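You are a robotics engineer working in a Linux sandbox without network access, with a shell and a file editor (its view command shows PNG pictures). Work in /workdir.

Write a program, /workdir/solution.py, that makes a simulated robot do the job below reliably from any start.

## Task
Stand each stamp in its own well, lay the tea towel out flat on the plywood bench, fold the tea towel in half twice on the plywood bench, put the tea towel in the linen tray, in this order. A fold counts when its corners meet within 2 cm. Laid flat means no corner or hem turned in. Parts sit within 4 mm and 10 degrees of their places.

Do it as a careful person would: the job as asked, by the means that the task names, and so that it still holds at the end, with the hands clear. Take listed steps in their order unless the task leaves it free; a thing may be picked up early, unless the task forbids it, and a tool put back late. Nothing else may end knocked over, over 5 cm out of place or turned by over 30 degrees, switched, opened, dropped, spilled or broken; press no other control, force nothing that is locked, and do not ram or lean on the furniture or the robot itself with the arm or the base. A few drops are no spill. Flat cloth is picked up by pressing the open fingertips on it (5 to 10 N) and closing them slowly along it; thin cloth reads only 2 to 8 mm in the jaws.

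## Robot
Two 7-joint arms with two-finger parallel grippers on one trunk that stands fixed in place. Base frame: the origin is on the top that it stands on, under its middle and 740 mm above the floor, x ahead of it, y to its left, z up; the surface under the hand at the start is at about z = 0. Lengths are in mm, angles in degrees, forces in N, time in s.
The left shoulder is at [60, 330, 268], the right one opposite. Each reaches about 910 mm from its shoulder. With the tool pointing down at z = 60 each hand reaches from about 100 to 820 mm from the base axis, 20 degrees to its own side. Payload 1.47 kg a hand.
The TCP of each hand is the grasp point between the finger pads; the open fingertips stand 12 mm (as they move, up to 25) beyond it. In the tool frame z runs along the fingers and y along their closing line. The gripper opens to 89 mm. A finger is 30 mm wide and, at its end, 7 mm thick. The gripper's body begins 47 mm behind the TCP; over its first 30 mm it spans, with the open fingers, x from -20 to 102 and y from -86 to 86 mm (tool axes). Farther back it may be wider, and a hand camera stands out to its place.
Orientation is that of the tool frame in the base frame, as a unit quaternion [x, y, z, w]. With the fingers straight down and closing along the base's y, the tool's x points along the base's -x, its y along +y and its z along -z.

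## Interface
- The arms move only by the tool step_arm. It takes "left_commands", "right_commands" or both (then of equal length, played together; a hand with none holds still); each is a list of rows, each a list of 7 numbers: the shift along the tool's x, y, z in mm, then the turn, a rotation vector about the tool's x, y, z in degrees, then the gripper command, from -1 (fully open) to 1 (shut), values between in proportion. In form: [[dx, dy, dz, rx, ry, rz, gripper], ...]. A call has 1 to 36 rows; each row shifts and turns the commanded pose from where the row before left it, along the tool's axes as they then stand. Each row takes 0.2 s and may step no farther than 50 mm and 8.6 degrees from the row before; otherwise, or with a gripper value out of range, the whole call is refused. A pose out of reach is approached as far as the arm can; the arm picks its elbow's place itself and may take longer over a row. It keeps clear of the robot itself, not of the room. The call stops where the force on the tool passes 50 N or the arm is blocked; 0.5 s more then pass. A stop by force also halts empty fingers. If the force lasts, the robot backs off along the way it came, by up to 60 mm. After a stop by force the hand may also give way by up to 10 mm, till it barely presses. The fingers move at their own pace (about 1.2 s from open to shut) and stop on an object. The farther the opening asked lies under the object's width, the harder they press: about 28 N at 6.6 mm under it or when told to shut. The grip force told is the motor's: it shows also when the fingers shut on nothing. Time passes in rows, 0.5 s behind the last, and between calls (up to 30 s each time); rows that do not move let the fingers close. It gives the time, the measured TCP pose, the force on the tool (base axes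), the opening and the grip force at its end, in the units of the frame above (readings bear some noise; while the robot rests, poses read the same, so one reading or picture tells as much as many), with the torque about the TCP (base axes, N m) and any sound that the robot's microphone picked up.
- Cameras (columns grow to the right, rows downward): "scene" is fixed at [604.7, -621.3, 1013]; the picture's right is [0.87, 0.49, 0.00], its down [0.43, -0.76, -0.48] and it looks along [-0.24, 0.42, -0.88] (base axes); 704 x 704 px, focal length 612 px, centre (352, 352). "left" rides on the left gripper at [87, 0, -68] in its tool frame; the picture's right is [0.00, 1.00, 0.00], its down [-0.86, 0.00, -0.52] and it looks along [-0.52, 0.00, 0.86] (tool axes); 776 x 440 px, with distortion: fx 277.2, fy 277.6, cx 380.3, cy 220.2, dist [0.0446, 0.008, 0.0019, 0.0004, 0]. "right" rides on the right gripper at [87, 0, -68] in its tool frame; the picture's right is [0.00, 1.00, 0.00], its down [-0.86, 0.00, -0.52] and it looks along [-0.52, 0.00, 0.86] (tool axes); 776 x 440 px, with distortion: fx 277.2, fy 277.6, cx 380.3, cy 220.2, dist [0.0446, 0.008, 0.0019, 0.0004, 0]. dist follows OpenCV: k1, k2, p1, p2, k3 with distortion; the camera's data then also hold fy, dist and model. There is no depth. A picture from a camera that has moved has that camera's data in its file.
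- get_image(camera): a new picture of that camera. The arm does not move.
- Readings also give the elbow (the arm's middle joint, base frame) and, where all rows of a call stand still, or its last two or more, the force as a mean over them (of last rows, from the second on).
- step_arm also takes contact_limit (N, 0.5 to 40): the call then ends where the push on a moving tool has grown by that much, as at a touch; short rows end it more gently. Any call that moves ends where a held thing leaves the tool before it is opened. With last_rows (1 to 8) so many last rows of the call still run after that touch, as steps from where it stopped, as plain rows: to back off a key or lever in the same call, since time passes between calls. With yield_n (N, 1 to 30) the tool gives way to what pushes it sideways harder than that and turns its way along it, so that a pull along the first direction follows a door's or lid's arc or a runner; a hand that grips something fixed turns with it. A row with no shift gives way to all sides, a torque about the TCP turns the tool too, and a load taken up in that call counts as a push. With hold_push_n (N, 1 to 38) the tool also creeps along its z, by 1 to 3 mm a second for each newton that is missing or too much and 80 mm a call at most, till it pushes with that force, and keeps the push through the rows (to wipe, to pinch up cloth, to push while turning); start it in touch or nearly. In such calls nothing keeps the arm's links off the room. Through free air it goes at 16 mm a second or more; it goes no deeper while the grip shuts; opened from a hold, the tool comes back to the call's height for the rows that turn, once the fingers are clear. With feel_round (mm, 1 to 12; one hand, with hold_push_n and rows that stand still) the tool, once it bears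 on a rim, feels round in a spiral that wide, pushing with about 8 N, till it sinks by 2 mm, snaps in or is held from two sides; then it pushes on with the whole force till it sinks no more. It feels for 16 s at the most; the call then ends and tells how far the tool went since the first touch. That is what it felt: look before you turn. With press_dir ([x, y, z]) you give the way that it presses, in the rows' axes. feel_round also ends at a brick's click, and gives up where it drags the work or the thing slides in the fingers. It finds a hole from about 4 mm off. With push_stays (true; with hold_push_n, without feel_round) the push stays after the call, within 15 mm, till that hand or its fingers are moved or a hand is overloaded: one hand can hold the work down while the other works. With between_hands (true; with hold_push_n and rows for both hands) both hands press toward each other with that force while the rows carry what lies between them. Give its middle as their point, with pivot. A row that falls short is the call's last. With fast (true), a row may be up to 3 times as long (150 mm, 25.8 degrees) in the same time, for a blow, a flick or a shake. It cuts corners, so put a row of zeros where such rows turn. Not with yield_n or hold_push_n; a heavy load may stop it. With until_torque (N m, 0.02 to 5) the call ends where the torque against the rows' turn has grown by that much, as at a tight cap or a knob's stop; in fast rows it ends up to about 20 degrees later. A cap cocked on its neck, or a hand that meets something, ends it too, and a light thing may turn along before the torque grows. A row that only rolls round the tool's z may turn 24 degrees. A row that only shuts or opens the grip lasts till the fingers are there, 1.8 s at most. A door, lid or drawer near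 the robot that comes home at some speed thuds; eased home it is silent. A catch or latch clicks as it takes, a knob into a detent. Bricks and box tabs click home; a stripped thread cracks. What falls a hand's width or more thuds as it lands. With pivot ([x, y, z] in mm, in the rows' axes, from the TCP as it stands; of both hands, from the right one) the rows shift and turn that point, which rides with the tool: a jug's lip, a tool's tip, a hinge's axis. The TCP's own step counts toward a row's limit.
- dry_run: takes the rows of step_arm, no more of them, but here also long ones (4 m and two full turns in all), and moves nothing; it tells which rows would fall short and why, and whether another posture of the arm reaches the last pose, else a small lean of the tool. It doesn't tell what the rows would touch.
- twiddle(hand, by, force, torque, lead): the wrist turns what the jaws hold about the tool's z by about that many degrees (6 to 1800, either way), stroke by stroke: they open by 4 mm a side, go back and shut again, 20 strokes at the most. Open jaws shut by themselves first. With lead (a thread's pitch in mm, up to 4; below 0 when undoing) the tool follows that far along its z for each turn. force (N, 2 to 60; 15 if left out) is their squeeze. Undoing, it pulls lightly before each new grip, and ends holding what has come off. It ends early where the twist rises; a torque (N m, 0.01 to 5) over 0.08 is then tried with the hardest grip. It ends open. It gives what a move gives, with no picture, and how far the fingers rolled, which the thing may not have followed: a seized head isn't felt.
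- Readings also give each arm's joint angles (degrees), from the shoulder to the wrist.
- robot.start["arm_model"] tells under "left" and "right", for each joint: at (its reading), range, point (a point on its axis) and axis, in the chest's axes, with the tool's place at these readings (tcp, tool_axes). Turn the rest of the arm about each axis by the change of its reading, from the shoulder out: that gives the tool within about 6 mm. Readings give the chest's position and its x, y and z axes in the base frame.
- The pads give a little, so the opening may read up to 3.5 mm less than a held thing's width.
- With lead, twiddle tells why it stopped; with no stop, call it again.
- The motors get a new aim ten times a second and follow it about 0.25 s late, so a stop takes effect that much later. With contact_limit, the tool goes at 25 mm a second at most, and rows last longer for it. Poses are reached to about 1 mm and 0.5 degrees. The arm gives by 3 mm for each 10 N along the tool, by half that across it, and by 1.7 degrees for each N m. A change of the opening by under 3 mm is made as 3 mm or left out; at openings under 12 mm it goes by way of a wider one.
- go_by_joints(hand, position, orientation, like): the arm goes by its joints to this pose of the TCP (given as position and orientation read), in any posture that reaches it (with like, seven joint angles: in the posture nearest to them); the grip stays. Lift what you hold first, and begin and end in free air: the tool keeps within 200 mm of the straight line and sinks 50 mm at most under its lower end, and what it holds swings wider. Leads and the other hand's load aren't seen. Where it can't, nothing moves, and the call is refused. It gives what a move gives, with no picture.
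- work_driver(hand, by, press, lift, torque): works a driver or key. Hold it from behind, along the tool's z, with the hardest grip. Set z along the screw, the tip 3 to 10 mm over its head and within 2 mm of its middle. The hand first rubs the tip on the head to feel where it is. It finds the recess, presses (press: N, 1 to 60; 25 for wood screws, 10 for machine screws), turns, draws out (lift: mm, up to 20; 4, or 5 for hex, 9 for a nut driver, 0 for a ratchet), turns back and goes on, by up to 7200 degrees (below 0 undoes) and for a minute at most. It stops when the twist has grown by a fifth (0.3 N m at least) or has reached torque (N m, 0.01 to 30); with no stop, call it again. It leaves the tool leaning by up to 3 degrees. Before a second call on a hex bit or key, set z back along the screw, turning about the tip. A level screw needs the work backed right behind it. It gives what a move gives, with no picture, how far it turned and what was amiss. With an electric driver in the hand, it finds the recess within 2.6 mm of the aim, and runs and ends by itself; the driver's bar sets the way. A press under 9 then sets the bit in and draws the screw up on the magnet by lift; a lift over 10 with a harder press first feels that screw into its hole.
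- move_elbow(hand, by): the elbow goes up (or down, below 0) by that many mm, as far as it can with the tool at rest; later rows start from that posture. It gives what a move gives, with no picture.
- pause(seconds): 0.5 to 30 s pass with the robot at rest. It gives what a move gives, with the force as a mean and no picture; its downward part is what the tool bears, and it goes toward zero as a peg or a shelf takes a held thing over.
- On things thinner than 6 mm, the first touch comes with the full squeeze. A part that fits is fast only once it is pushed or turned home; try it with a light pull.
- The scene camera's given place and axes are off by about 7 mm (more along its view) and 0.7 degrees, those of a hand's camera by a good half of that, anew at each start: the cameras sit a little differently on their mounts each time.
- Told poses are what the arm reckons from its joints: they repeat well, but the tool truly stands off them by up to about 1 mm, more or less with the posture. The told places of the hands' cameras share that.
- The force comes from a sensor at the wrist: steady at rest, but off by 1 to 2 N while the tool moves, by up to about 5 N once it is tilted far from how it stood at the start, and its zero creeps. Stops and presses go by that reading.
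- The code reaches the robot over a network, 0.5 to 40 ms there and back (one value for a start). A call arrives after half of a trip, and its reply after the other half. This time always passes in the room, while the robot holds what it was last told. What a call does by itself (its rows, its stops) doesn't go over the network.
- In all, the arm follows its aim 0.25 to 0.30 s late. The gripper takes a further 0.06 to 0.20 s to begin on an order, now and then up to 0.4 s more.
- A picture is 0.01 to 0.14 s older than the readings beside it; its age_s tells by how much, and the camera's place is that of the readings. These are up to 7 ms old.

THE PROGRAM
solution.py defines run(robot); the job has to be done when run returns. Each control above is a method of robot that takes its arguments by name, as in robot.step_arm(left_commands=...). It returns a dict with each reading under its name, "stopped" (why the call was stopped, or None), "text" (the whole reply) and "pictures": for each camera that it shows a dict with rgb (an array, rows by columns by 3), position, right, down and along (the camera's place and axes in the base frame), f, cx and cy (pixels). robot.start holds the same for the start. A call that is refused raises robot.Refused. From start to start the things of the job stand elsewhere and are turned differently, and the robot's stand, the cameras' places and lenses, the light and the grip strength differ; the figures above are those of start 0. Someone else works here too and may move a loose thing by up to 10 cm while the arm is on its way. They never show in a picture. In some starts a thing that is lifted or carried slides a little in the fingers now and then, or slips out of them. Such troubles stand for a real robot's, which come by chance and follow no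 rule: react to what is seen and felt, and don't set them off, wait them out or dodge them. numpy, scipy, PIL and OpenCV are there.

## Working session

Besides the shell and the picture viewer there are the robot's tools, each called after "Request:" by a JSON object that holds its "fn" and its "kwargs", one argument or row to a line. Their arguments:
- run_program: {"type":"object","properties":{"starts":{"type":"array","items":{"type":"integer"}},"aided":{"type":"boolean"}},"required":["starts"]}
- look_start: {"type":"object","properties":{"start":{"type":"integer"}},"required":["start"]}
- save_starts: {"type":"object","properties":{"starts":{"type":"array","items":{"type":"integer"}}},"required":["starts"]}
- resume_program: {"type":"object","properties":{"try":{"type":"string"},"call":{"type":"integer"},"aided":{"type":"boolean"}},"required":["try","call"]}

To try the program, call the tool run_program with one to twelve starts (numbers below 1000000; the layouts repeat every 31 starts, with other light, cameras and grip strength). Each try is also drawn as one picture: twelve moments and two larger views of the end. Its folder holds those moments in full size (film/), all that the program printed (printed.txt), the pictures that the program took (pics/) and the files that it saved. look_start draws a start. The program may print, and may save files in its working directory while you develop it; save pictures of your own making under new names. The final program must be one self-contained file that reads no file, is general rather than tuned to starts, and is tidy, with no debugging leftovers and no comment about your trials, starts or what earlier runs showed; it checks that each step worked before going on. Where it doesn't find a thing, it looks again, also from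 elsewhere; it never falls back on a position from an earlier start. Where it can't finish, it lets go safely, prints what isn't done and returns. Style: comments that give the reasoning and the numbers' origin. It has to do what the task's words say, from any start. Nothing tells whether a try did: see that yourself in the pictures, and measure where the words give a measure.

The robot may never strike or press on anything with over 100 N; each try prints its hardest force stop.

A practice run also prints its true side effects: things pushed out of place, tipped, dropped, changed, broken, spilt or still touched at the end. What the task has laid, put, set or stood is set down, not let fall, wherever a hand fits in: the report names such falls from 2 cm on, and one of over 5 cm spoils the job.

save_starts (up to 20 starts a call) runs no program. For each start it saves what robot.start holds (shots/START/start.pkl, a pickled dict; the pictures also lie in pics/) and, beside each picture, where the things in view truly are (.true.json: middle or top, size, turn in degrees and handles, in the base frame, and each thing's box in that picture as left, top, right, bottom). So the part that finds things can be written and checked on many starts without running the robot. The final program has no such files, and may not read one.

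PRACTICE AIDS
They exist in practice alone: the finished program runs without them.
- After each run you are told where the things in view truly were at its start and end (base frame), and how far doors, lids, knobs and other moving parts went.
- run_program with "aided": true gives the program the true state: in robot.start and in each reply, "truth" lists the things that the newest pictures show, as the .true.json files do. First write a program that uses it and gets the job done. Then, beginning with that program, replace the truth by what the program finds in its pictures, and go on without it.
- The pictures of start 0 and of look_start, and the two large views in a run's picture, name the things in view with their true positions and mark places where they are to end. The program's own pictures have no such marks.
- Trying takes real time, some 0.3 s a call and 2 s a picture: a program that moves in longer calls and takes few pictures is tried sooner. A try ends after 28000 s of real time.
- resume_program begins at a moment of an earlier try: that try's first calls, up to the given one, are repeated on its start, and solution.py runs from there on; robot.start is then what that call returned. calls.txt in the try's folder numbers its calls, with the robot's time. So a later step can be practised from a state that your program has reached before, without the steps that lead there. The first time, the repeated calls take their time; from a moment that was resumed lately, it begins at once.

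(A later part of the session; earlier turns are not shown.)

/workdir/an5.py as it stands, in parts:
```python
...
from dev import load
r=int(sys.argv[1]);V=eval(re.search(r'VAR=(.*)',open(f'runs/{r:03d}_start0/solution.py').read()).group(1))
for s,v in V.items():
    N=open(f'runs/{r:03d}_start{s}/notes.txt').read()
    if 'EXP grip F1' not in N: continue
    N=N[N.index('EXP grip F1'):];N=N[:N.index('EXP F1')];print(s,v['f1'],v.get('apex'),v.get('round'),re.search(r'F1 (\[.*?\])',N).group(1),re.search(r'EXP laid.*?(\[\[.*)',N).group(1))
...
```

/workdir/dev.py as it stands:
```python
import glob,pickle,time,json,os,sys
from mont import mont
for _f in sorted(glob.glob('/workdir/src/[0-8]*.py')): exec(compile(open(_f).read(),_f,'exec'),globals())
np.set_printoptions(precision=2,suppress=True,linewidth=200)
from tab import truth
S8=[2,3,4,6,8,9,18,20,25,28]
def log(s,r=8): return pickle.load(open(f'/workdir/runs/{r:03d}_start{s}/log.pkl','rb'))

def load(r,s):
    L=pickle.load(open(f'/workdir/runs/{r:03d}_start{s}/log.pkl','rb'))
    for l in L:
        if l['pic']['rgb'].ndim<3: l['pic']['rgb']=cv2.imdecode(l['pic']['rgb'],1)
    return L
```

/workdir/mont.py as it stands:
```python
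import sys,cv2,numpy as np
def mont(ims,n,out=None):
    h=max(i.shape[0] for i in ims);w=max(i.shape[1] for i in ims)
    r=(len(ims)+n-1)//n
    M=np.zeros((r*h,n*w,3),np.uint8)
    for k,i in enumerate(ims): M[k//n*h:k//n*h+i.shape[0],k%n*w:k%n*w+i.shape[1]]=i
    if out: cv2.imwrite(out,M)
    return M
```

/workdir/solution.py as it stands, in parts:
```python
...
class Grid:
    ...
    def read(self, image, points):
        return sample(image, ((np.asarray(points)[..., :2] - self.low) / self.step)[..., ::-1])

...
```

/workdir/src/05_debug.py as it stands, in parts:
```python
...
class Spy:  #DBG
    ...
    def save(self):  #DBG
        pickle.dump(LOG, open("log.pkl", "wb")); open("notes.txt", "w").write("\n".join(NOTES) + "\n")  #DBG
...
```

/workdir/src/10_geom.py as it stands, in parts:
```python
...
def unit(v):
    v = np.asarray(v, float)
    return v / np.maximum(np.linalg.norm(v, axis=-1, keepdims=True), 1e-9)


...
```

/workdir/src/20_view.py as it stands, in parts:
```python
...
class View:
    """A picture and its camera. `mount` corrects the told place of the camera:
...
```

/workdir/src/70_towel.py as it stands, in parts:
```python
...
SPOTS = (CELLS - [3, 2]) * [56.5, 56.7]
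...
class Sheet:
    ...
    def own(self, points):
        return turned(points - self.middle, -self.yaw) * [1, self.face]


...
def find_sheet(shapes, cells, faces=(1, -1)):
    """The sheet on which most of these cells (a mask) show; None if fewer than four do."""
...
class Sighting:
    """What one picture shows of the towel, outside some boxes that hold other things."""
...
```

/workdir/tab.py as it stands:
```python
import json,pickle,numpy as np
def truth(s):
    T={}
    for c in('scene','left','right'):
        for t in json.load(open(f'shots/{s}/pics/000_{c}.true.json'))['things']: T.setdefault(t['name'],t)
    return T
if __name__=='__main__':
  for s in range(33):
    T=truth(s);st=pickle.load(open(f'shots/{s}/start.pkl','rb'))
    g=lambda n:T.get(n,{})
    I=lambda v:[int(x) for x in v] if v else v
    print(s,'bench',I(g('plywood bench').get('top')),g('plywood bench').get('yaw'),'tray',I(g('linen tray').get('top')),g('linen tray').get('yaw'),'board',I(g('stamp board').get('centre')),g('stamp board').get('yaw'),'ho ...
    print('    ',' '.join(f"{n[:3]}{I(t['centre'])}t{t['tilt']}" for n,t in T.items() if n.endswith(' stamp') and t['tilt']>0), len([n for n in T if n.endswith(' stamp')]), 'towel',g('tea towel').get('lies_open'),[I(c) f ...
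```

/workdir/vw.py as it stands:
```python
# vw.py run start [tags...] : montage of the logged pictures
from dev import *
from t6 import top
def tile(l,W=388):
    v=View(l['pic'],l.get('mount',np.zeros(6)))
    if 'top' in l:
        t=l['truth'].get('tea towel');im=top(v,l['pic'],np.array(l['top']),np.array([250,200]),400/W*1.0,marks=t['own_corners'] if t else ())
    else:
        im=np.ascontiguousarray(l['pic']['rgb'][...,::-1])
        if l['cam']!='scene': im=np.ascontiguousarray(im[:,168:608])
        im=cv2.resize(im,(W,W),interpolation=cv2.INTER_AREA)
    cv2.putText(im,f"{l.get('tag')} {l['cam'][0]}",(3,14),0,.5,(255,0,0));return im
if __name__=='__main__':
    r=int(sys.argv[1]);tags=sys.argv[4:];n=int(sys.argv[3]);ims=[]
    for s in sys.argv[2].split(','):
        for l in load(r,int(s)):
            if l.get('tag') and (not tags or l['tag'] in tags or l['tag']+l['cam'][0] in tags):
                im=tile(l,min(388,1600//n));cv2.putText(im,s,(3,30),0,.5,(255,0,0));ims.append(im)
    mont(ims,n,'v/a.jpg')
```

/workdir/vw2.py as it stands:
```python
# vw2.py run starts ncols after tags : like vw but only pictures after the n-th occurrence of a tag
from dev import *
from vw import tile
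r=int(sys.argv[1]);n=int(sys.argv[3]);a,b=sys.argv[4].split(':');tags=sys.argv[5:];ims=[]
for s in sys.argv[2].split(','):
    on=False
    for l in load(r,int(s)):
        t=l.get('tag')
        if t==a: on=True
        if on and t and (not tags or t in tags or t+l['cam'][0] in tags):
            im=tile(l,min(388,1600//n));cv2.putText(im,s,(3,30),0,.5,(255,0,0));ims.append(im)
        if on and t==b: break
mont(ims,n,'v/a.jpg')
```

View /workdir/v/a.jpg

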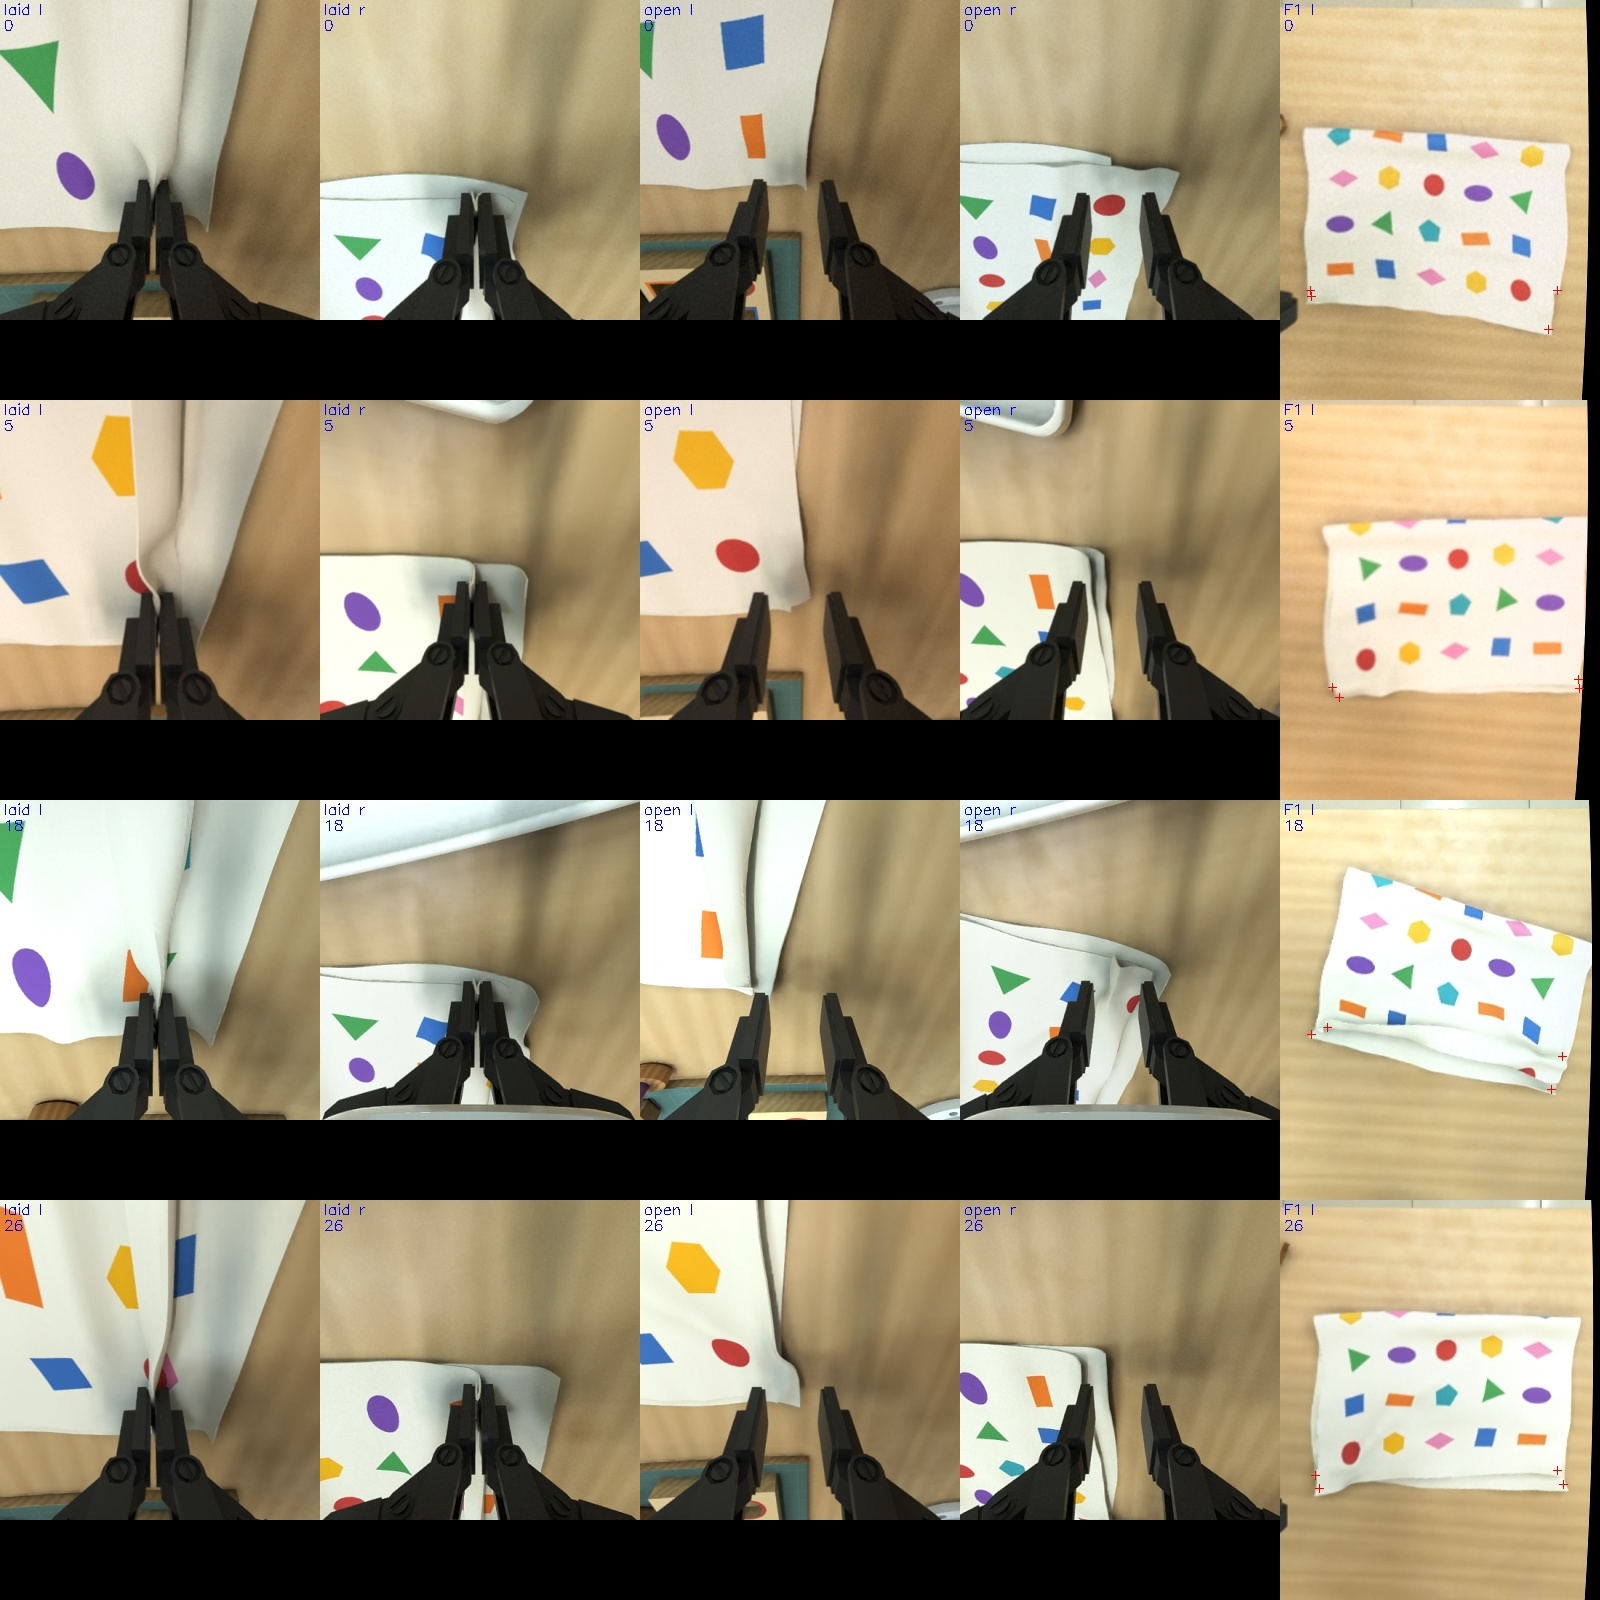

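```bash
cd /workdir && cat > an6.py <<'E'
import re,sys,numpy as np
r=int(sys.argv[1]);V=eval(re.search(r'VAR=(.*)',open(f'runs/{r:03d}_start0/solution.py').read()).group(1))
for s,v in V.items():
    N=open(f'runs/{r:03d}_start{s}/notes.txt').read()
    if 'EXP grip F1' not in N: continue
    i=N.index('EXP grip F1');S=re.findall(r'TRUTH S \([\d.]+, [\d.]+, (\[\[.*?\]\])',N[:i])[-1];c=np.array(eval(S))[:,:2]
    d=lambda i,j:int(np.linalg.norm(c[i]-c[j]))
    print(s,v['f2'],v['t'],'flat sides',d(0,1),d(2,3),d(0,3),d(1,2),'diag',d(0,2),d(1,3))
    N=N[N.index('TRUTH F1'):]
    for l in N.split('\n'):
        if re.search(r'TRUTH (F1|raised|laid|F2|T) |EXP (grip|mid)',l): print('    ',re.sub(r'(\.\d)\d+',r'\1',l.strip())[:150])
E
python an6.py 19 | head -130
```

```text
0 (60, 7, (60, 30), (30, 0, 0)) (48, 48) flat sides 427 422 308 309 diag 538 512
     TRUTH F1 (0.5, 18.0, [[201, -182, 11], [250, -193, 5], [250, 116, 2], [242, 115, 16]])
     EXP mid [[455.9, 121.1], [432.5, -208.8]] [[235.4, 122.6], [195.2, -184.5]]
     EXP grip F2 [10.1, 11.2]
     TRUTH raised (0.4, 66.0, [[218, -154, 9], [265, -171, 7], [252, 81, 1], [241, 80, 13]])
     TRUTH laid (0.2, 37.0, [[216, -54, 1], [324, -108, 1], [336, 25, 10], [225, -61, 16]])
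     TRUTH F2 (0.3, 39.0, [[216, -54, 1], [324, -108, 1], [335, 26, 8], [225, -61, 16]])
     EXP grip T [2.3]
     TRUTH laid (0.3, 49.0, [[235, -417, 19], [329, -332, 1], [326, -284, 8], [244, -422, 15]])
     TRUTH T (0.3, 49.0, [[235, -417, 19], [329, -332, 1], [326, -284, 8], [244, -422, 15]])
1 (52, 7, (60, 30), (30, 25, 0)) (48, 48) flat sides 421 439 307 301 diag 544 508
     TRUTH F1 (0.5, 17.0, [[201, 126, 11], [237, 137, 7], [270, -167, 1], [266, -169, 14]])
     EXP mid [[431.1, 150.6], [481.9, -152.8]] [[202.5, 128.5], [262.8, -174.2]]
     EXP grip F2 [11.9, 11.6]
     TRUTH raised (0.4, 67.0, [[210, 99, 6], [250, 108, 4], [273, -133, 1], [266, -134, 13]])
     TRUTH laid (0.2, 37.0, [[224, -32, 4], [303, 5, 6], [324, -42, 1], [270, -52, 1]])
     TRUTH F2 (0.3, 35.0, [[232, -32, 4], [312, -2, 6], [331, -49, 1], [277, -56, 1]])
     EXP grip T [2.3]
     TRUTH laid (0.2, 39.0, [[312, -369, 6], [380, -288, 23], [377, -284, 29], [334, -372, 5]])
     TRUTH T (0.2, 37.0, [[312, -369, 6], [380, -288, 23], [377, -284, 29], [334, -372, 5]])
5 (68, 7, (60, 30), (30, 0, 0)) (56, 48) flat sides 418 426 308 303 diag 538 503
     TRUTH F1 (0.5, 20.0, [[241, 85, 4], [254, 93, 9], [252, -215, 12], [263, -214, 15]])
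     TRUTH F1 (0.5, 20.0, [[241, 85, 4], [254, 93, 9], [252, -215, 12], [263, -214, 15]])
     EXP mid [[457.2, 102.2], [466.9, -227.3]] [[242.2, 99.1], [247.8, -216.3]]
     EXP grip F2 [4.1, 4.1]
     TRUTH raised (0.3, 76.0, [[244, 49, 1], [259, 57, 8], [256, -167, 12], [266, -168, 15]])
     TRUTH laid (0.2, 39.0, [[337, -32, 1], [368, -26, 12], [343, -52, 1], [355, -57, 1]])
     TRUTH F2 (0.2, 29.0, [[340, -23, 1], [370, -18, 12], [345, -45, 1], [356, -50, 1]])
     EXP grip T [4.3]
     TRUTH laid (0.2, 48.0, [[266, -354, 5], [298, -346, 17], [275, -374, 5], [295, -342, 5]])
     TRUTH T (0.2, 34.0, [[265, -353, 5], [298, -345, 17], [274, -372, 5], [295, -341, 5]])
18 (60, 7, (30, 25), (30, 25, 0)) (56, 48) flat sides 426 425 307 311 diag 541 510
     TRUTH F1 (0.5, 22.0, [[246, -194, 7], [205, -180, 16], [274, 119, 12], [283, 99, 19]])
     TRUTH F1 (0.5, 22.0, [[246, -194, 7], [205, -180, 16], [274, 119, 12], [283, 99, 19]])
     EXP mid [[483.8, 74.3], [387.8, -225.9]] [[269.5, 120.6], [198.0, -185.1]]
     EXP grip F2 [11.3, 5.3]
     TRUTH raised (0.3, 75.0, [[249, -148, 4], [210, -134, 15], [256, 76, 12], [260, 56, 9]])
     TRUTH laid (0.2, 38.0, [[300, -70, 1], [234, -52, 1], [240, -41, 6], [254, -55, 23]])
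     TRUTH F2 (0.2, 35.0, [[300, -72, 1], [236, -56, 1], [242, -46, 6], [255, -59, 27]])
     EXP grip T [10.8]
     TRUTH laid (0.2, 41.0, [[244, -328, 5], [206, -339, 7], [217, -334, 30], [236, -340, 19]])
     TRUTH T (0.2, 35.0, [[246, -330, 5], [208, -340, 7], [216, -335, 26], [241, -342, 26]])
22 (52, 7, (30, 25), (30, 0, 0)) (48, 48) flat sides 421 428 308 309 diag 541 508
     TRUTH F1 (0.5, 18.0, [[189, 78, 3], [237, 91, 4], [245, -219, 2], [245, -220, 18]])
     TRUTH F1 (0.5, 18.0, [[189, 78, 3], [237, 91, 4], [245, -219, 2], [245, -220, 18]])
     EXP mid [[424.5, 91.0], [454.9, -216.7]] [[190.0, 80.9], [240.5, -226.2]]
     EXP grip F2 [8.8, 3.6]
     TRUTH raised (0.4, 66.0, [[191, 46, 2], [244, 67, 6], [243, -181, 1], [243, -182, 16]])
     TRUTH laid (0.2, 29.0, [[331, -9, 3], [387, -1, 4], [376, -40, 1], [377, -66, 1]])
     TRUTH F2 (0.3, 38.0, [[331, -8, 3], [388, 0, 4], [376, -40, 1], [377, -66, 1]])
     EXP grip T [13.2]
     TRUTH laid (0.2, 50.0, [[283, -295, 5], [350, -273, 12], [338, -310, 7], [330, -313, 5]])
     TRUTH T (0.3, 33.0, [[284, -293, 5], [350, -273, 12], [338, -309, 7], [330, -312, 5]])
26 (68, 7, (30, 25), (30, 25, 0)) (48, 48) flat sides 421 426 309 310 diag 541 508
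     TRUTH F1 (0.5, 21.0, [[252, 94, 21], [269, 99, 11], [257, -211, 15], [275, -203, 16]])
     EXP mid [[471.0, 99.3], [467.9, -229.4]] [[245.4, 100.9], [249.0, -211.6]]
     EXP grip F2 [3.9, 5.5]
     TRUTH raised (0.3, 76.0, [[247, 46, 8], [266, 49, 6], [255, -161, 13], [276, -152, 16]])
     TRUTH laid (0.2, 40.0, [[223, -59, 1], [240, -62, 2], [241, -105, 1], [263, -102, 1]])
     TRUTH F2 (0.2, 39.0, [[228, -69, 1], [245, -71, 4], [245, -109, 1], [266, -105, 1]])
     EXP grip T [6.9]
     TRUTH laid (0.2, 64.0, [[256, -396, 5], [270, -393, 8], [267, -404, 5], [288, -403, 5]])
     TRUTH T (0.2, 60.0, [[254, -396, 5], [269, -393, 8], [265, -404, 5], [287, -402, 5]])
30 (60, 7, (60, 30), (30, 0, 0)) (56, 64) flat sides 426 427 311 310 diag 539 515
     TRUTH F1 (0.4, 23.0, [[269, 55, 14], [226, 54, 12], [263, -255, 10], [270, -239, 19]])
     EXP mid [[418.8, 67.4], [468.2, -237.3]] [[220.2, 57.6], [253.8, -256.9]]
     EXP grip F2 [10.9, 5.3]
     TRUTH raised (0.3, 66.0, [[205, 6, 2], [236, 23, 7], [268, -222, 7], [272, -198, 19]])
     TRUTH laid (0.2, 30.0, [[257, -67, 12], [298, -52, 11], [307, -48, 1], [325, -71, 2]])
     TRUTH F2 (0.2, 26.0, [[257, -63, 1], [298, -53, 11], [307, -49, 1], [324, -72, 2]])
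     EXP grip T [12.9]
     TRUTH laid (0.2, 38.0, [[305, -379, 5], [345, -361, 16], [354, -354, 5], [370, -369, 5]])
     TRUTH T (0.2, 28.0, [[304, -379, 5], [345, -361, 15], [354, -354, 5], [370, -369, 5]])
16 (52, 7, (60, 30), (30, 25, 0)) (56, 64) flat sides 427 432 304 305 diag 536 516
     TRUTH F1 (0.5, 18.0, [[225, -267, 4], [231, -274, 10], [231, 29, 8], [268, 43, 1]])
     TRUTH F1 (0.5, 18.0, [[225, -267, 4], [231, -274, 10], [231, 29, 8], [268, 43, 1]])
     EXP mid [[461.8, 25.6], [440.2, -287.0]] [[228.7, 32.9], [224.1, -276.5]]
     EXP grip F2 [11.1, 3.3]
     TRUTH raised (0.4, 66.0, [[239, -242, 3], [246, -249, 9], [241, -1, 6], [277, 15, 1]])
     TRUTH laid (0.3, 29.0, [[352, -88, 1], [310, -100, 1], [277, -62, 2], [397, 32, 1]])
     TRUTH F2 (0.3, 27.0, [[354, -88, 1], [309, -101, 1], [278, -62, 2], [404, 31, 1]])
     EXP grip T [10.8]
     TRUTH laid (0.3, 41.0, [[381, -320, 1], [315, -403, 5], [311, -424, 18], [431, -295, 1]])
     TRUTH T (0.3, 35.0, [[381, -320, 1], [315, -403, 5], [311, -424, 18], [431, -295, 1]])
15 (68, 7, (60, 30), (30, 0, 0)) (48, 64) flat sides 428 425 308 310 diag 541 512
     TRUTH F1 (0.5, 17.0, [[230, -270, 11], [251, -275, 5], [273, 35, 11], [280, 32, 14]])
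     EXP mid [[485.0, 30.8], [448.7, -295.3]] [[267.4, 38.1], [225.2, -272.7]]
     EXP grip F2 [4.0, 4.0]
     TRUTH raised (0.3, 76.0, [[235, -225, 7], [259, -232, 6], [272, -6, 11], [278, -10, 13]])
     TRUTH laid (0.2, 40.0, [[228, -88, 1], [267, -74, 1], [250, -74, 27], [264, -74, 34]])
     TRUTH F2 (0.2, 29.0, [[226, -92, 1], [267, -73, 1], [252, -76, 28], [262, -72, 29]])
     EXP grip T [3.6]
     TRUTH laid (0.2, 34.0, [[300, -450, 5], [333, -416, 5], [324, -433, 19], [339, -431, 22]])
     TRUTH T (0.2, 32.0, [[300, -447, 5], [333, -415, 5], [323, -431, 18], [339, -430, 22]])
7 (60, 7, (30, 25), (30, 25, 0)) (48, 64) flat sides 427 424 308 310 diag 539 513
     TRUTH F1 (0.5, 20.0, [[209, -291, 12], [242, -300, 8], [266, 11, 9], [266, 8, 20]])
     EXP mid [[476.7, 3.5], [439.5, -306.8]] [[257.7, 13.4], [206.5, -294.7]]
     EXP grip F2 [4.4, 11.2]
     TRUTH raised (0.4, 67.0, [[219, -270, 13], [251, -276, 5], [271, -10, 6], [267, -31, 18]])
     TRUTH laid (0.2, 37.0, [[345, -46, 1], [423, -103, 1], [448, 14, 11], [373, -51, 14]])
     TRUTH F2 (0.3, 37.0, [[350, -46, 1], [427, -107, 1], [462, 9, 11], [379, -49, 13]])
     EXP grip T [2.4]
     TRUTH laid (0.3, 41.0, [[329, -451, 30], [430, -387, 1], [456, -331, 4], [366, -444, 23]])
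     TRUTH T (0.3, 37.0, [[329, -451, 30], [430, -387, 1], [456, -331, 4], [366, -444, 23]])
17 (52, 7, (30, 25), (30, 0, 0)) (56, 64) flat sides 427 421 311 307 diag 536 513
     TRUTH F1 (0.5, 28.0, [[220, -298, 19], [236, -298, 7], [271, 4, 8], [277, 3, 18]])
     EXP mid [[481.0, -11.6], [420.6, -313.6]] [[267.5, 9.0], [209.1, -299.4]]
     EXP grip F2 [10.8, 4.3]
     TRUTH raised (0.4, 65.0, [[203, -254, 3], [240, -268, 10], [272, -25, 2], [270, -39, 16]])
     TRUTH laid (0.2, 28.0, [[297, -59, 1], [339, -36, 1], [355, -32, 4], [352, -42, 16]])
     TRUTH F2 (0.2, 26.0, [[296, -58, 1], [339, -35, 1], [355, -30, 4], [352, -39, 17]])
     EXP grip T [10.4]
     TRUTH laid (0.2, 43.0, [[307, -436, 5], [350, -420, 5], [364, -432, 11], [364, -439, 24]])
     TRUTH T (0.3, 32.0, [[306, -437, 5], [350, -420, 5], [364, -432, 11], [364, -439, 24]])
```

```bash
cd /workdir && cat > an7.py <<'E'
from dev import *
L=load(19,5)
for l in L:
    if l.get('tag') in('S','F1','F2','T'): print(l['tag'],l['truth'].get('tea towel'))
def local(l):
    v=View(l['pic'],l.get('mount',np.zeros(6)))
    s=Sighting(v,[(np.array([0,2000.]),0,(1,1))])
    P=s.places.reshape(7,5,2);ok=(s.shares>0.75).reshape(7,5);out=np.full((6,4),np.nan);lu=[];lv=[]
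    for i in range(6):
        for j in range(4):
            if ok[i:i+2,j:j+2].all():
                u=(P[i+1,j]-P[i,j]+P[i+1,j+1]-P[i,j+1])/2;w=(P[i,j+1]-P[i,j]+P[i+1,j+1]-P[i+1,j])/2
                if min(np.linalg.norm(u),np.linalg.norm(w))>53: out[i,j]=np.degrees(np.arcsin(unit(u)@unit(w)));lu.append(np.linalg.norm(u));lv.append(np.linalg.norm(w))
    return out,np.mean(lu),np.mean(lv)
for st in (0,1,5,18,22,26,30):
    for l in load(19,st):
        if l.get('tag')=='S':
            o,a,b=local(l);print(st,l['truth']['tea towel']['lies_open'],np.isfinite(o).sum(),round(np.nanmean(o),1),round(a,1),round(b,1))
    print(np.round(o.T,1))
E
python an7.py 2>&1 | grep -v Warn | cut -c1-600
```

```text
  return _methods._mean(a, axis=axis, dtype=dtype,
  ret = ret.dtype.type(ret / rcount)
  o,a,b=local(l);print(st,l['truth']['tea towel']['lies_open'],np.isfinite(o).sum(),round(np.nanmean(o),1),round(a,1),round(b,1))
S {'name': 'tea towel', 'centre': [413.0, -81.0, 12.0], 'corners': [[591.0, -119.0, 9.0], [496.0, 42.0, 4.0], [251.0, -3.0, 13.0], [295.0, -186.0, 3.0]], 'top_z': 49.0, 'own_corners': [[562.0, -60.0, 1.0], [517.0, 16.0, 30.0], [260.0, -38.0, 1.0], [300.0, -143.0, 1.0]], 'lies_open': 0.42}
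S {'name': 'tea towel', 'centre': [406.0, -27.0, 7.0], 'corners': [[587.0, -114.0, 15.0], [519.0, 46.0, 1.0], [252.0, 144.0, 8.0], [294.0, -186.0, 9.0]], 'top_z': 40.0, 'own_corners': [[563.0, -61.0, 1.0], [502.0, 40.0, 40.0], [255.0, 117.0, 1.0], [298.0, -144.0, 1.0]], 'lies_open': 0.59}
S {'name': 'tea towel', 'centre': [377.0, -37.0, 3.0], 'corners': [[585.0, -173.0, 1.0], [538.0, 131.0, 2.0], [219.0, 100.0, 10.0], [261.0, -196.0, 16.0]], 'top_z': 28.0, 'own_corners': [[313.0, 130.0, 8.0], [538.0, 131.0, 2.0], [585.0, -173.0, 1.0], [349.0, -173.0, 2.0]], 'lies_open': 0.76}
S {'name': 'tea towel', 'centre': [351.0, -32.0, 1.0], 'corners': [[567.0, -173.0, 1.0], [572.0, 135.0, 8.0], [157.0, 119.0, 1.0], [141.0, -188.0, 14.0]], 'top_z': 15.0, 'own_corners': [[572.0, 135.0, 8.0], [154.0, 115.0, 15.0], [141.0, -188.0, 14.0], [567.0, -173.0, 1.0]], 'lies_open': 1.0}
F1 {'name': 'tea towel', 'centre': [354.0, -62.0, 3.0], 'corners': [[466.0, -224.0, 1.0], [453.0, 98.0, 6.0], [241.0, 85.0, 4.0], [252.0, -215.0, 12.0]], 'top_z': 20.0, 'own_corners': [[241.0, 85.0, 4.0], [254.0, 93.0, 9.0], [252.0, -215.0, 12.0], [263.0, -214.0, 15.0]], 'lies_open': 0.52}
F1 {'name': 'tea towel', 'centre': [354.0, -62.0, 3.0], 'corners': [[466.0, -224.0, 1.0], [453.0, 98.0, 6.0], [241.0, 85.0, 4.0], [252.0, -215.0, 12.0]], 'top_z': 20.0, 'own_corners': [[241.0, 85.0, 4.0], [254.0, 93.0, 9.0], [252.0, -215.0, 12.0], [263.0, -214.0, 15.0]], 'lies_open': 0.52}
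F2 {'name': 'tea towel', 'centre': [439.0, -120.0, 7.0], 'corners': [[556.0, -60.0, 16.0], [340.0, -23.0, 1.0], [325.0, -183.0, 1.0], [521.0, -211.0, 24.0]], 'top_z': 29.0, 'own_corners': [[340.0, -23.0, 1.0], [370.0, -18.0, 12.0], [345.0, -45.0, 1.0], [356.0, -50.0, 1.0]], 'lies_open': 0.28}
T {'name': 'tea towel', 'centre': [372.0, -436.0, 10.0], 'corners': [[493.0, -385.0, 7.0], [265.0, -353.0, 5.0], [259.0, -490.0, 15.0], [458.0, -529.0, 20.0]], 'top_z': 34.0, 'own_corners': [[265.0, -353.0, 5.0], [298.0, -345.0, 17.0], [274.0, -372.0, 5.0], [295.0, -341.0, 5.0]], 'lies_open': 0.26}
0 0.41 0 nan nan nan
0 0.78 20 3.3 56.9 56.4
0 1.0 0 nan nan nan
[[nan nan nan nan nan nan]
 [nan nan nan nan nan nan]
 [nan nan nan nan nan nan]
 [nan nan nan nan nan nan]]
1 0.4 0 nan nan nan
1 0.76 13 0.9 57.0 56.7
1 0.99 24 2.8 57.2 57.1
[[ 8.3  8.   0.3  0.5 -6.4  1.9]
 [ 8.3  6.6  6.4  6.3  0.6  8.3]
 [11.9  7.1  7.6  0.5 -3.5  3.4]
 [ 4.1 -2.   0.2 -8.3 -5.2  2.6]]
5 0.42 0 nan nan nan
5 0.59 3 13.3 55.3 54.7
5 0.76 12 1.4 56.8 56.8
5 1.0 18 3.8 57.4 57.1
[[ 9.5  7.2  nan  nan -5.4  2.8]
 [10.   6.2  8.1  nan  nan  9.5]
 [13.4  6.2  7.8  nan  nan  4. ]
 [ 5.1 -3.3  0.  -8.8 -5.   1.4]]
18 0.4 0 nan nan nan
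18 0.78 20 2.4 56.8 57.2
18 1.0 24 2.4 57.3 57.7
[[ 9.   5.9  0.3  0.9 -6.   3. ]
 [ 8.6  5.3  5.9  5.7  0.1  8.7]
 [11.7  6.1  6.6 -0.4 -4.4  3.1]
 [ 3.7 -2.6 -0.2 -8.7 -5.9  1. ]]
22 0.42 0 nan nan nan
22 0.77 12 1.2 56.2 56.8
22 1.0 18 3.1 57.4 57.3
[[ 9.   7.9  nan  nan -5.5  2.7]
 [ 9.2  6.5  6.4  5.9  0.7  8.6]
 [12.6  nan  nan  0.4 -4.   2.7]
 [ 4.2  nan  nan -7.4 -5.1  1.2]]
26 0.42 2 13.3 53.7 55.1
26 0.79 12 1.4 57.0 56.5
26 0.99 24 2.9 57.4 57.2
[[ 9.2  7.8  0.7  0.5 -5.8  3. ]
 [ 9.   6.6  6.7  6.1  0.3  8.7]
 [12.8  6.8  7.5  0.7 -4.1  2.8]
 [ 4.8 -2.5  0.4 -7.7 -4.8  1.2]]
30 0.42 3 13.1 54.4 55.0
30 0.78 13 0.7 56.7 56.9
30 1.0 24 2.7 57.4 57.3
[[ 8.7  7.7  0.6  0.5 -5.7  2.7]
 [ 8.4  6.3  6.6  6.   0.3  8.8]
 [11.7  6.4  7.8  0.7 -4.2  2.7]
 [ 4.  -3.1 -0.1 -8.  -5.5  1.5]]
```

```bash
cd /workdir && cat > an8.py <<'E'
from dev import *
import warnings;warnings.simplefilter('ignore')
def places(l):
    v=View(l['pic'],l.get('mount',np.zeros(6)))
    s=Sighting(v,[(np.array([0,2000.]),0,(1,1))]);return s
# reference print from flat states
refs=[]
for st in (1,18,26,30):
    l=[l for l in load(19,st) if l.get('tag')=='S'][-1];s=places(l);sh=find_sheet(s.shapes,np.ones(35,bool))
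    refs.append(sh.own(s.places));print(st,sh.face,sh.own(np.array(l['truth']['tea towel']['own_corners'])[:,:2]).round().tolist())
R=np.mean(refs,0);print(np.round((R-SPOTS).reshape(7,5,2).transpose(2,1,0),1));print('sd',np.std(refs,0).mean())
np.save('ref.npy',R)
def cellshear(P,R,ok):
    P=P.reshape(7,5,2);R=R.reshape(7,5,2);ok=ok.reshape(7,5);o=[]
    for i in range(6):
        for j in range(4):
            if ok[i:i+2,j:j+2].all():
                p=P[i:i+2,j:j+2].reshape(4,2);r=R[i:i+2,j:j+2].reshape(4,2);A=np.linalg.lstsq(r-r.mean(0),p-p.mean(0),rcond=None)[0];G=A@A.T
                if min(G[0,0],G[1,1])>0.93: o.append((np.degrees(np.arcsin(G[0,1]/np.sqrt(G[0,0]*G[1,1]))),np.sqrt(G[0,0]),np.sqrt(G[1,1])))
    return np.array(o).reshape(-1,3)
for st in (0,1,5,18,22,26,30,16,15,7,17,23):
    for l in load(19,st):
        if l.get('tag') in('S','F1'):
            try: s=places(l)
            except Trouble: continue
            o=cellshear(s.places,R,s.shares>0.75)
            if len(o): print(st,l['tag'],l['truth']['tea towel']['lies_open'],len(o),np.round(np.median(o,0),3).tolist())
E
python an8.py 2>&1 | cut -c1-200
```

```text
1 1 [[-223.0, -162.0], [198.0, -150.0], [224.0, 150.0], [-216.0, 146.0]]
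18 -1 [[-223.0, -165.0], [203.0, -150.0], [210.0, 161.0], [-215.0, 142.0]]
26 1 [[-224.0, -168.0], [198.0, -152.0], [208.0, 158.0], [-218.0, 141.0]]
30 1 [[-226.0, -166.0], [200.0, -153.0], [207.0, 157.0], [-220.0, 145.0]]
[[[-6.3 -5.5 -4.8 -3.5 -2.7 -2.7 -2.6]
  [-2.9 -3.4 -3.5 -3.4 -3.3 -2.4 -0.8]
  [-2.5 -1.7  0.1  2.   3.7  3.9  4.7]
  [ 1.3  3.6  4.4  5.2  5.1  4.5  3.8]
  [-0.1 -0.2 -0.   0.8  1.8  3.2  4.1]]

 [[-8.8 -3.8  2.9  1.8  2.8 -2.4 -1.5]
  [-9.1 -2.   2.6  3.3  4.  -2.5 -0.1]
  [-8.5 -0.6  1.8  4.9  4.1 -2.   1.3]
  [-7.   0.6  1.8  6.1  3.  -1.   2. ]
  [-5.6  0.4  2.3  7.   1.6 -0.3  0.8]]]
sd 0.48693853882813715
0 S 0.78 18 [1.285, 0.996, 0.985]
1 S 0.76 13 [0.999, 1.001, 0.989]
1 S 0.99 24 [0.122, 0.998, 0.999]
1 F1 0.52 8 [-0.798, 1.008, 0.986]
5 S 0.76 10 [1.234, 0.995, 1.0]
5 S 1.0 18 [0.37, 1.002, 0.995]
5 F1 0.52 6 [-1.609, 1.0, 1.001]
5 F1 0.52 6 [-1.809, 0.999, 0.999]
18 S 0.78 20 [1.021, 0.993, 1.001]
18 S 1.0 24 [-0.341, 0.999, 1.006]
18 F1 0.5 4 [0.059, 0.992, 0.996]
18 F1 0.5 4 [-0.087, 0.99, 0.996]
22 S 0.77 9 [0.382, 0.988, 0.997]
22 S 1.0 18 [0.148, 1.001, 1.001]
22 F1 0.53 6 [-0.906, 0.997, 0.989]
22 F1 0.53 9 [0.04, 0.992, 0.991]
26 S 0.79 11 [0.873, 0.998, 0.991]
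26 S 0.99 24 [0.278, 1.001, 0.997]
26 F1 0.51 8 [1.318, 0.985, 0.999]
30 S 0.78 13 [0.697, 0.994, 0.996]
30 S 1.0 24 [-0.058, 1.001, 0.999]
30 F1 0.49 7 [0.7, 0.987, 0.992]
16 S 0.72 14 [1.043, 0.988, 0.98]
16 S 0.72 13 [1.018, 0.99, 0.979]
16 S 0.77 12 [0.485, 0.985, 0.996]
16 S 1.0 24 [-0.559, 1.001, 1.006]
16 F1 0.54 9 [-1.248, 1.007, 1.003]
16 F1 0.54 9 [-1.319, 1.011, 1.007]
15 S 0.78 16 [1.73, 0.985, 0.995]
15 S 1.0 24 [-0.212, 1.0, 1.006]
15 F1 0.52 8 [-0.682, 1.001, 0.998]
7 S 0.79 14 [-0.446, 0.995, 0.999]
7 S 1.0 24 [-0.464, 1.004, 1.008]
7 F1 0.52 8 [0.194, 1.002, 0.984]
17 S 0.77 13 [0.405, 0.991, 0.986]
17 S 1.0 24 [-0.086, 1.0, 1.001]
17 F1 0.51 6 [0.875, 0.985, 0.984]
23 S 0.55 2 [2.898, 0.977, 0.973]
23 S 0.8 16 [-0.852, 1.0, 0.995]
23 S 0.75 9 [0.873, 0.988, 0.999]
```

```bash
cd /workdir && for s in 5 26 15 22 17 30; do echo $s; awk '/EXP mid/{f=1} /EXP F2/{f=0} f' runs/019_start$s/notes.txt | grep -A1 -B3 "TRUTH hang" | cut -c1-260 | grep -v pic; done; cat x2/ident.py; grep -n -A22 "def fold_near" x2/e4.py
```

```text
5
  TRUTH raised (0.38, 76.0, [[244, 49, 1], [259, 57, 8], [256, -167, 12], [266, -168, 15]])
     t 232.7 #113 l[537.4, -2.1, 167.3, -189.6, -0.0, 0.1] w4.1 F[0.0, 0.0, -0.3] E[205, 244, 513] r[375.8, 24.8, 167.4, -9.6, -0.0, -0.1] w4.1 F[0.0, -0.1, -0.5] E[114, -271, 554] 
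  TRUTH hang (0.09, 170.0, [[349, 41, 19], [375, 22, 2], [354, 2, 19], [369, -12, 22]])
     t 237.9 #115 l[506.7, -183.7, 34.7, -189.6, 0.0, 0.1] w4.1 F[-0.9, 2.0, 5.8] E[250, 135, 391] r[344.8, -156.4, 34.2, -9.7, 0.1, -0.0] w4.1 F[1.3, 0.6, 1.6] E[101, -305, 562] 
26
  TRUTH raised (0.36, 76.0, [[247, 46, 8], [266, 49, 6], [255, -161, 13], [276, -152, 16]])
     t 210.3 #92 l[411.5, -10.9, 166.0, -175.2, -0.1, -0.1] w3.7 F[-0.7, 0.5, -0.3] E[128, 266, 551] r[241.9, -25.7, 166.0, 4.9, 0.0, -0.1] w4.8 F[1.1, 0.0, -0.4] E[54, -370, 562] 
  TRUTH hang (0.1, 169.0, [[219, 2, 18], [238, -6, 15], [239, -55, 22], [267, -66, 33]])
     t 215.2 #94 l[424.7, -162.6, 34.2, -175.2, -0.1, -0.0] w3.7 F[0.1, 1.9, 3.5] E[207, 150, 454] r[255.9, -177.3, 34.8, 5.0, 1.0, 0.1] w4.8 F[1.4, 1.2, 4.8] E[51, -378, 562] 
15
  TRUTH raised (0.38, 76.0, [[235, -225, 7], [259, -232, 6], [272, -6, 11], [278, -10, 13]])
     t 202.3 #93 l[408.0, 27.1, 166.9, -167.1, -0.0, -0.1] w4.0 F[-1.2, 0.0, 0.1] E[113, 289, 558] r[244.9, -10.6, 166.7, 13.0, 0.0, -0.1] w4.0 F[1.6, 0.5, 0.2] E[44, -347, 564] 
  TRUTH hang (0.1, 170.0, [[224, -48, 19], [256, -38, 5], [233, 4, 16], [241, 3, 18]])
     t 207.6 #95 l[449.1, -151.2, 34.1, -167.0, 0.1, -0.1] w4.4 F[-1.0, 1.0, 3.4] E[231, 165, 447] r[286.4, -188.6, 34.6, 13.0, 0.0, 0.1] w4.4 F[1.6, 1.8, 5.9] E[55, -352, 564] 
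22
  TRUTH raised (0.42, 66.0, [[191, 46, 2], [244, 67, 6], [243, -181, 1], [243, -182, 16]])
     t 212.9 #99 l[547.0, -15.8, 173.0, -187.9, 0.0, -0.1] w4.1 F[-0.8, 0.5, -0.4] E[217, 239, 503] r[377.2, 7.6, 173.5, -8.0, 0.1, -0.0] w3.6 F[0.7, 0.1, -0.5] E[101, -279, 557] 
  TRUTH hang (0.11, 166.0, [[339, 37, 12], [380, 10, 3], [379, -14, 20], [379, -27, 26]])
     t 217.9 #101 l[524.9, -174.0, 33.8, -188.0, -0.0, -0.1] w4.1 F[-0.3, 0.6, 1.5] E[258, 139, 381] r[354.9, -150.6, 34.2, -8.0, 0.1, -0.0] w3.6 F[0.3, 1.0, 0.9] E[106, -297, 560] 
17
  TRUTH raised (0.41, 65.0, [[203, -254, 3], [240, -268, 10], [272, -25, 2], [270, -39, 16]])
     t 206.7 #93 l[519.0, -10.2, 174.6, -180.8, -0.1, -0.1] w10.4 F[-0.5, -0.5, -0.4] E[202, 251, 518] r[358.0, -8.1, 174.5, -0.8, 0.1, -0.0] w4.1 F[0.2, 0.6, -0.3] E[91, -300, 562] 
  TRUTH hang (0.09, 167.0, [[304, -20, 25], [342, -23, 10], [364, 7, 5], [368, 15, 19]])
     t 211.8 #95 l[516.6, -170.9, 33.9, -180.8, 0.0, -0.1] w10.4 F[-1.1, 0.3, 2.1] E[259, 146, 392] r[355.8, -168.9, 34.1, -0.8, 0.1, -0.0] w4.3 F[0.9, 1.5, 2.4] E[105, -305, 561] 
30
  TRUTH raised (0.39, 66.0, [[205, 6, 2], [236, 23, 7], [268, -222, 7], [272, -198, 19]])
     t 204.9 #94 l[453.2, 28.0, 171.7, -171.2, -0.1, -0.0] w9.6 F[-0.6, -0.6, -0.3] E[134, 270, 550] r[300.9, 3.9, 172.0, 8.8, 0.0, -0.1] w5.3 F[0.4, 0.0, -0.1] E[82, -324, 565] 
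  TRUTH hang (0.09, 165.0, [[269, 50, 18], [291, -6, 2], [304, -30, 6], [318, -35, 38]])
     t 210.2 #96 l[482.2, -158.2, 34.3, -171.1, 0.1, 0.0] w9.9 F[-0.9, 0.6, 3.2] E[223, 141, 429] r[330.3, -181.9, 34.9, 8.9, -0.1, 0.1] w5.6 F[-0.1, 2.2, 7.0] E[92, -342, 563] 

IDENT={0: [426, 453, 258, 387, -61, 292], 1: [438, 468, 263, 461, 24, 302], 2: [414, 504, 306, 462, -14, 278], 3: [401, 231, 294, 362, -149, 312], 4: [373, 274, 341, 382, -84, 337], 5: [465, 357, 257, 458, -70, 255], 6: [399, 350, 266, 506, -73, 270], 7: [414, 207, 261, 421, -192, 295], 8: [383, 260, 347, 501, -54, 346], 9: [402, 228, 314, 385, -74, 348], 10: [422, 190, 302, 365, -141, 378], 11: [335, 203, 374, 384, -78, 294], 12: [363, 286, 331, 459, -60, 259], 13: [404, 326, 305, 380, -95, 299], 14: [351, 343, 345, 387, -60, 292], 15: [394, 242, 324, 460, -51, 351], 16: [402, 230, 328, 378, -103, 298], 17: [417, 201, 295, 360, -154, 319], 18: [360, 510, 358, 463, 18, 354], 19: [439, 304, 263, 461, -34, 271], 20: [390, 298, 293, 389, -46, 299], 21: [380, 263, 341, 373, -122, 326], 22: [413, 368, 267, 463, 3, 258], 23: [349, 179, 346, 369, -131, 306], 24: [445, 295, 259, 380, -93, 321], 25: [356, 163, 351, 374, -117, 312], 26: [471, 399, 263, 489, -91, 324], 27: [427, 477, 278, 462, -35, 343], 28: [376, 270, 320, 318, -38, 400], 29: [466, 385, 258, 461, -39, 252], 30: [444, 296, 277, 462, -27, 330]}
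def ident(robot): return min(IDENT,key=lambda s:np.abs(np.array(IDENT[s])-(list(robot.start['left_position'])+list(robot.start['right_position']))).sum())
41:def fold_near(self,seen):
42-    far,near=(np.array([seen.box_corner(a,l) for l in (1,-1)]) for a in (1,-1))
43-    bar=bearing(near[0]-near[1]);inward=np.outer([-1,1],heading(bar))*CORNER_INSET
44-    bite=self.cloth.take_edges(dict(zip(SIDE,near+inward)),heading(bar+90),{LEFT:nearest(bar,-270),RIGHT:nearest(bar+180,-90)},1) if 0 else self.cloth.take_edges(dict(zip(SIDE,near+inward)),heading(bar+90),{LEFT:nearest(bar,-270),RIGHT:nearest(bar,-270)},1)
45-    along=unit((far-near).mean(0));note("EXP aim",far.tolist())
46-    self.fold_over(pair_at(far.mean(0)-along*bite,bearing(far[0]-far[1]),np.linalg.norm(np.subtract(*self.cloth.tips()))),1,np.array([along*X['lean']]*2))
47-def fold_far(self,seen):
48-    far,near=(np.array([seen.box_corner(a,l) for l in (1,-1)]) for a in (1,-1))
49-    bar=bearing(far[0]-far[1]);inward=np.outer([-1,1],heading(bar))*CORNER_INSET
50-    bite=self.cloth.take_edges(dict(zip(SIDE,far+inward)),heading(bar-90),{LEFT:nearest(bar,-270),RIGHT:nearest(bar,-270)},1)
51-    along=unit((far-near).mean(0));drag=along*max(265-near[:,0].mean(),0)
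52-    self.cloth.lead([(self.cloth.tips()+drag*share,8) for share in (0,1)],12.0);snap(self.arms,"dragged",LEFT)
53-    c=np.array(TRUTH['tea towel']['own_corners'])[:,:2];near=np.array([c[np.linalg.norm(c-p-drag,axis=1).argmin()] for p in near])
54-    self.fold_over(pair_at(near.mean(0)+along*bite,bearing(near[0]-near[1]),np.linalg.norm(np.subtract(*self.cloth.tips()))),1)
55-def fold2(self,seen,cornerend):
56-    right,left=(np.array([seen.box_corner(a,s) for a in (1,-1)]) for s in (-1,1))
57-    bar=bearing(right[0]-right[1]);ins=np.array([CORNER_INSET,20] if cornerend==0 else [20,CORNER_INSET])
58-    bite=self.cloth.take_edges(dict(zip(SIDE,right+np.outer([-1,1]*ins,heading(bar)))),heading(bar-90),{LEFT:nearest(bar+180,-180),RIGHT:nearest(bar,0)},2)
59-    across=unit((left-right).mean(0));span=np.linalg.norm(np.subtract(*self.cloth.tips()));d=unit(left[0]-left[1])
60-    mid=left[cornerend]+d*(ins[cornerend]+span/2)*[-1,1][cornerend]
61-    self.fold_over(pair_at(mid-across*bite,bearing(d),span),2,np.array([[8.0,0.0],[-6.0,-18.0]]))
62-def e_run(self):
63-    self.find_tray();point=np.array([400.0,-80.0]);todo=list(X['seq']);setup('dirty',rel=(30,0,0))
```

```bash
cd /workdir && python vw2.py 19 5,26,15 4 F1:F2 raised hang laid F2
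```

```text
(no output)
```

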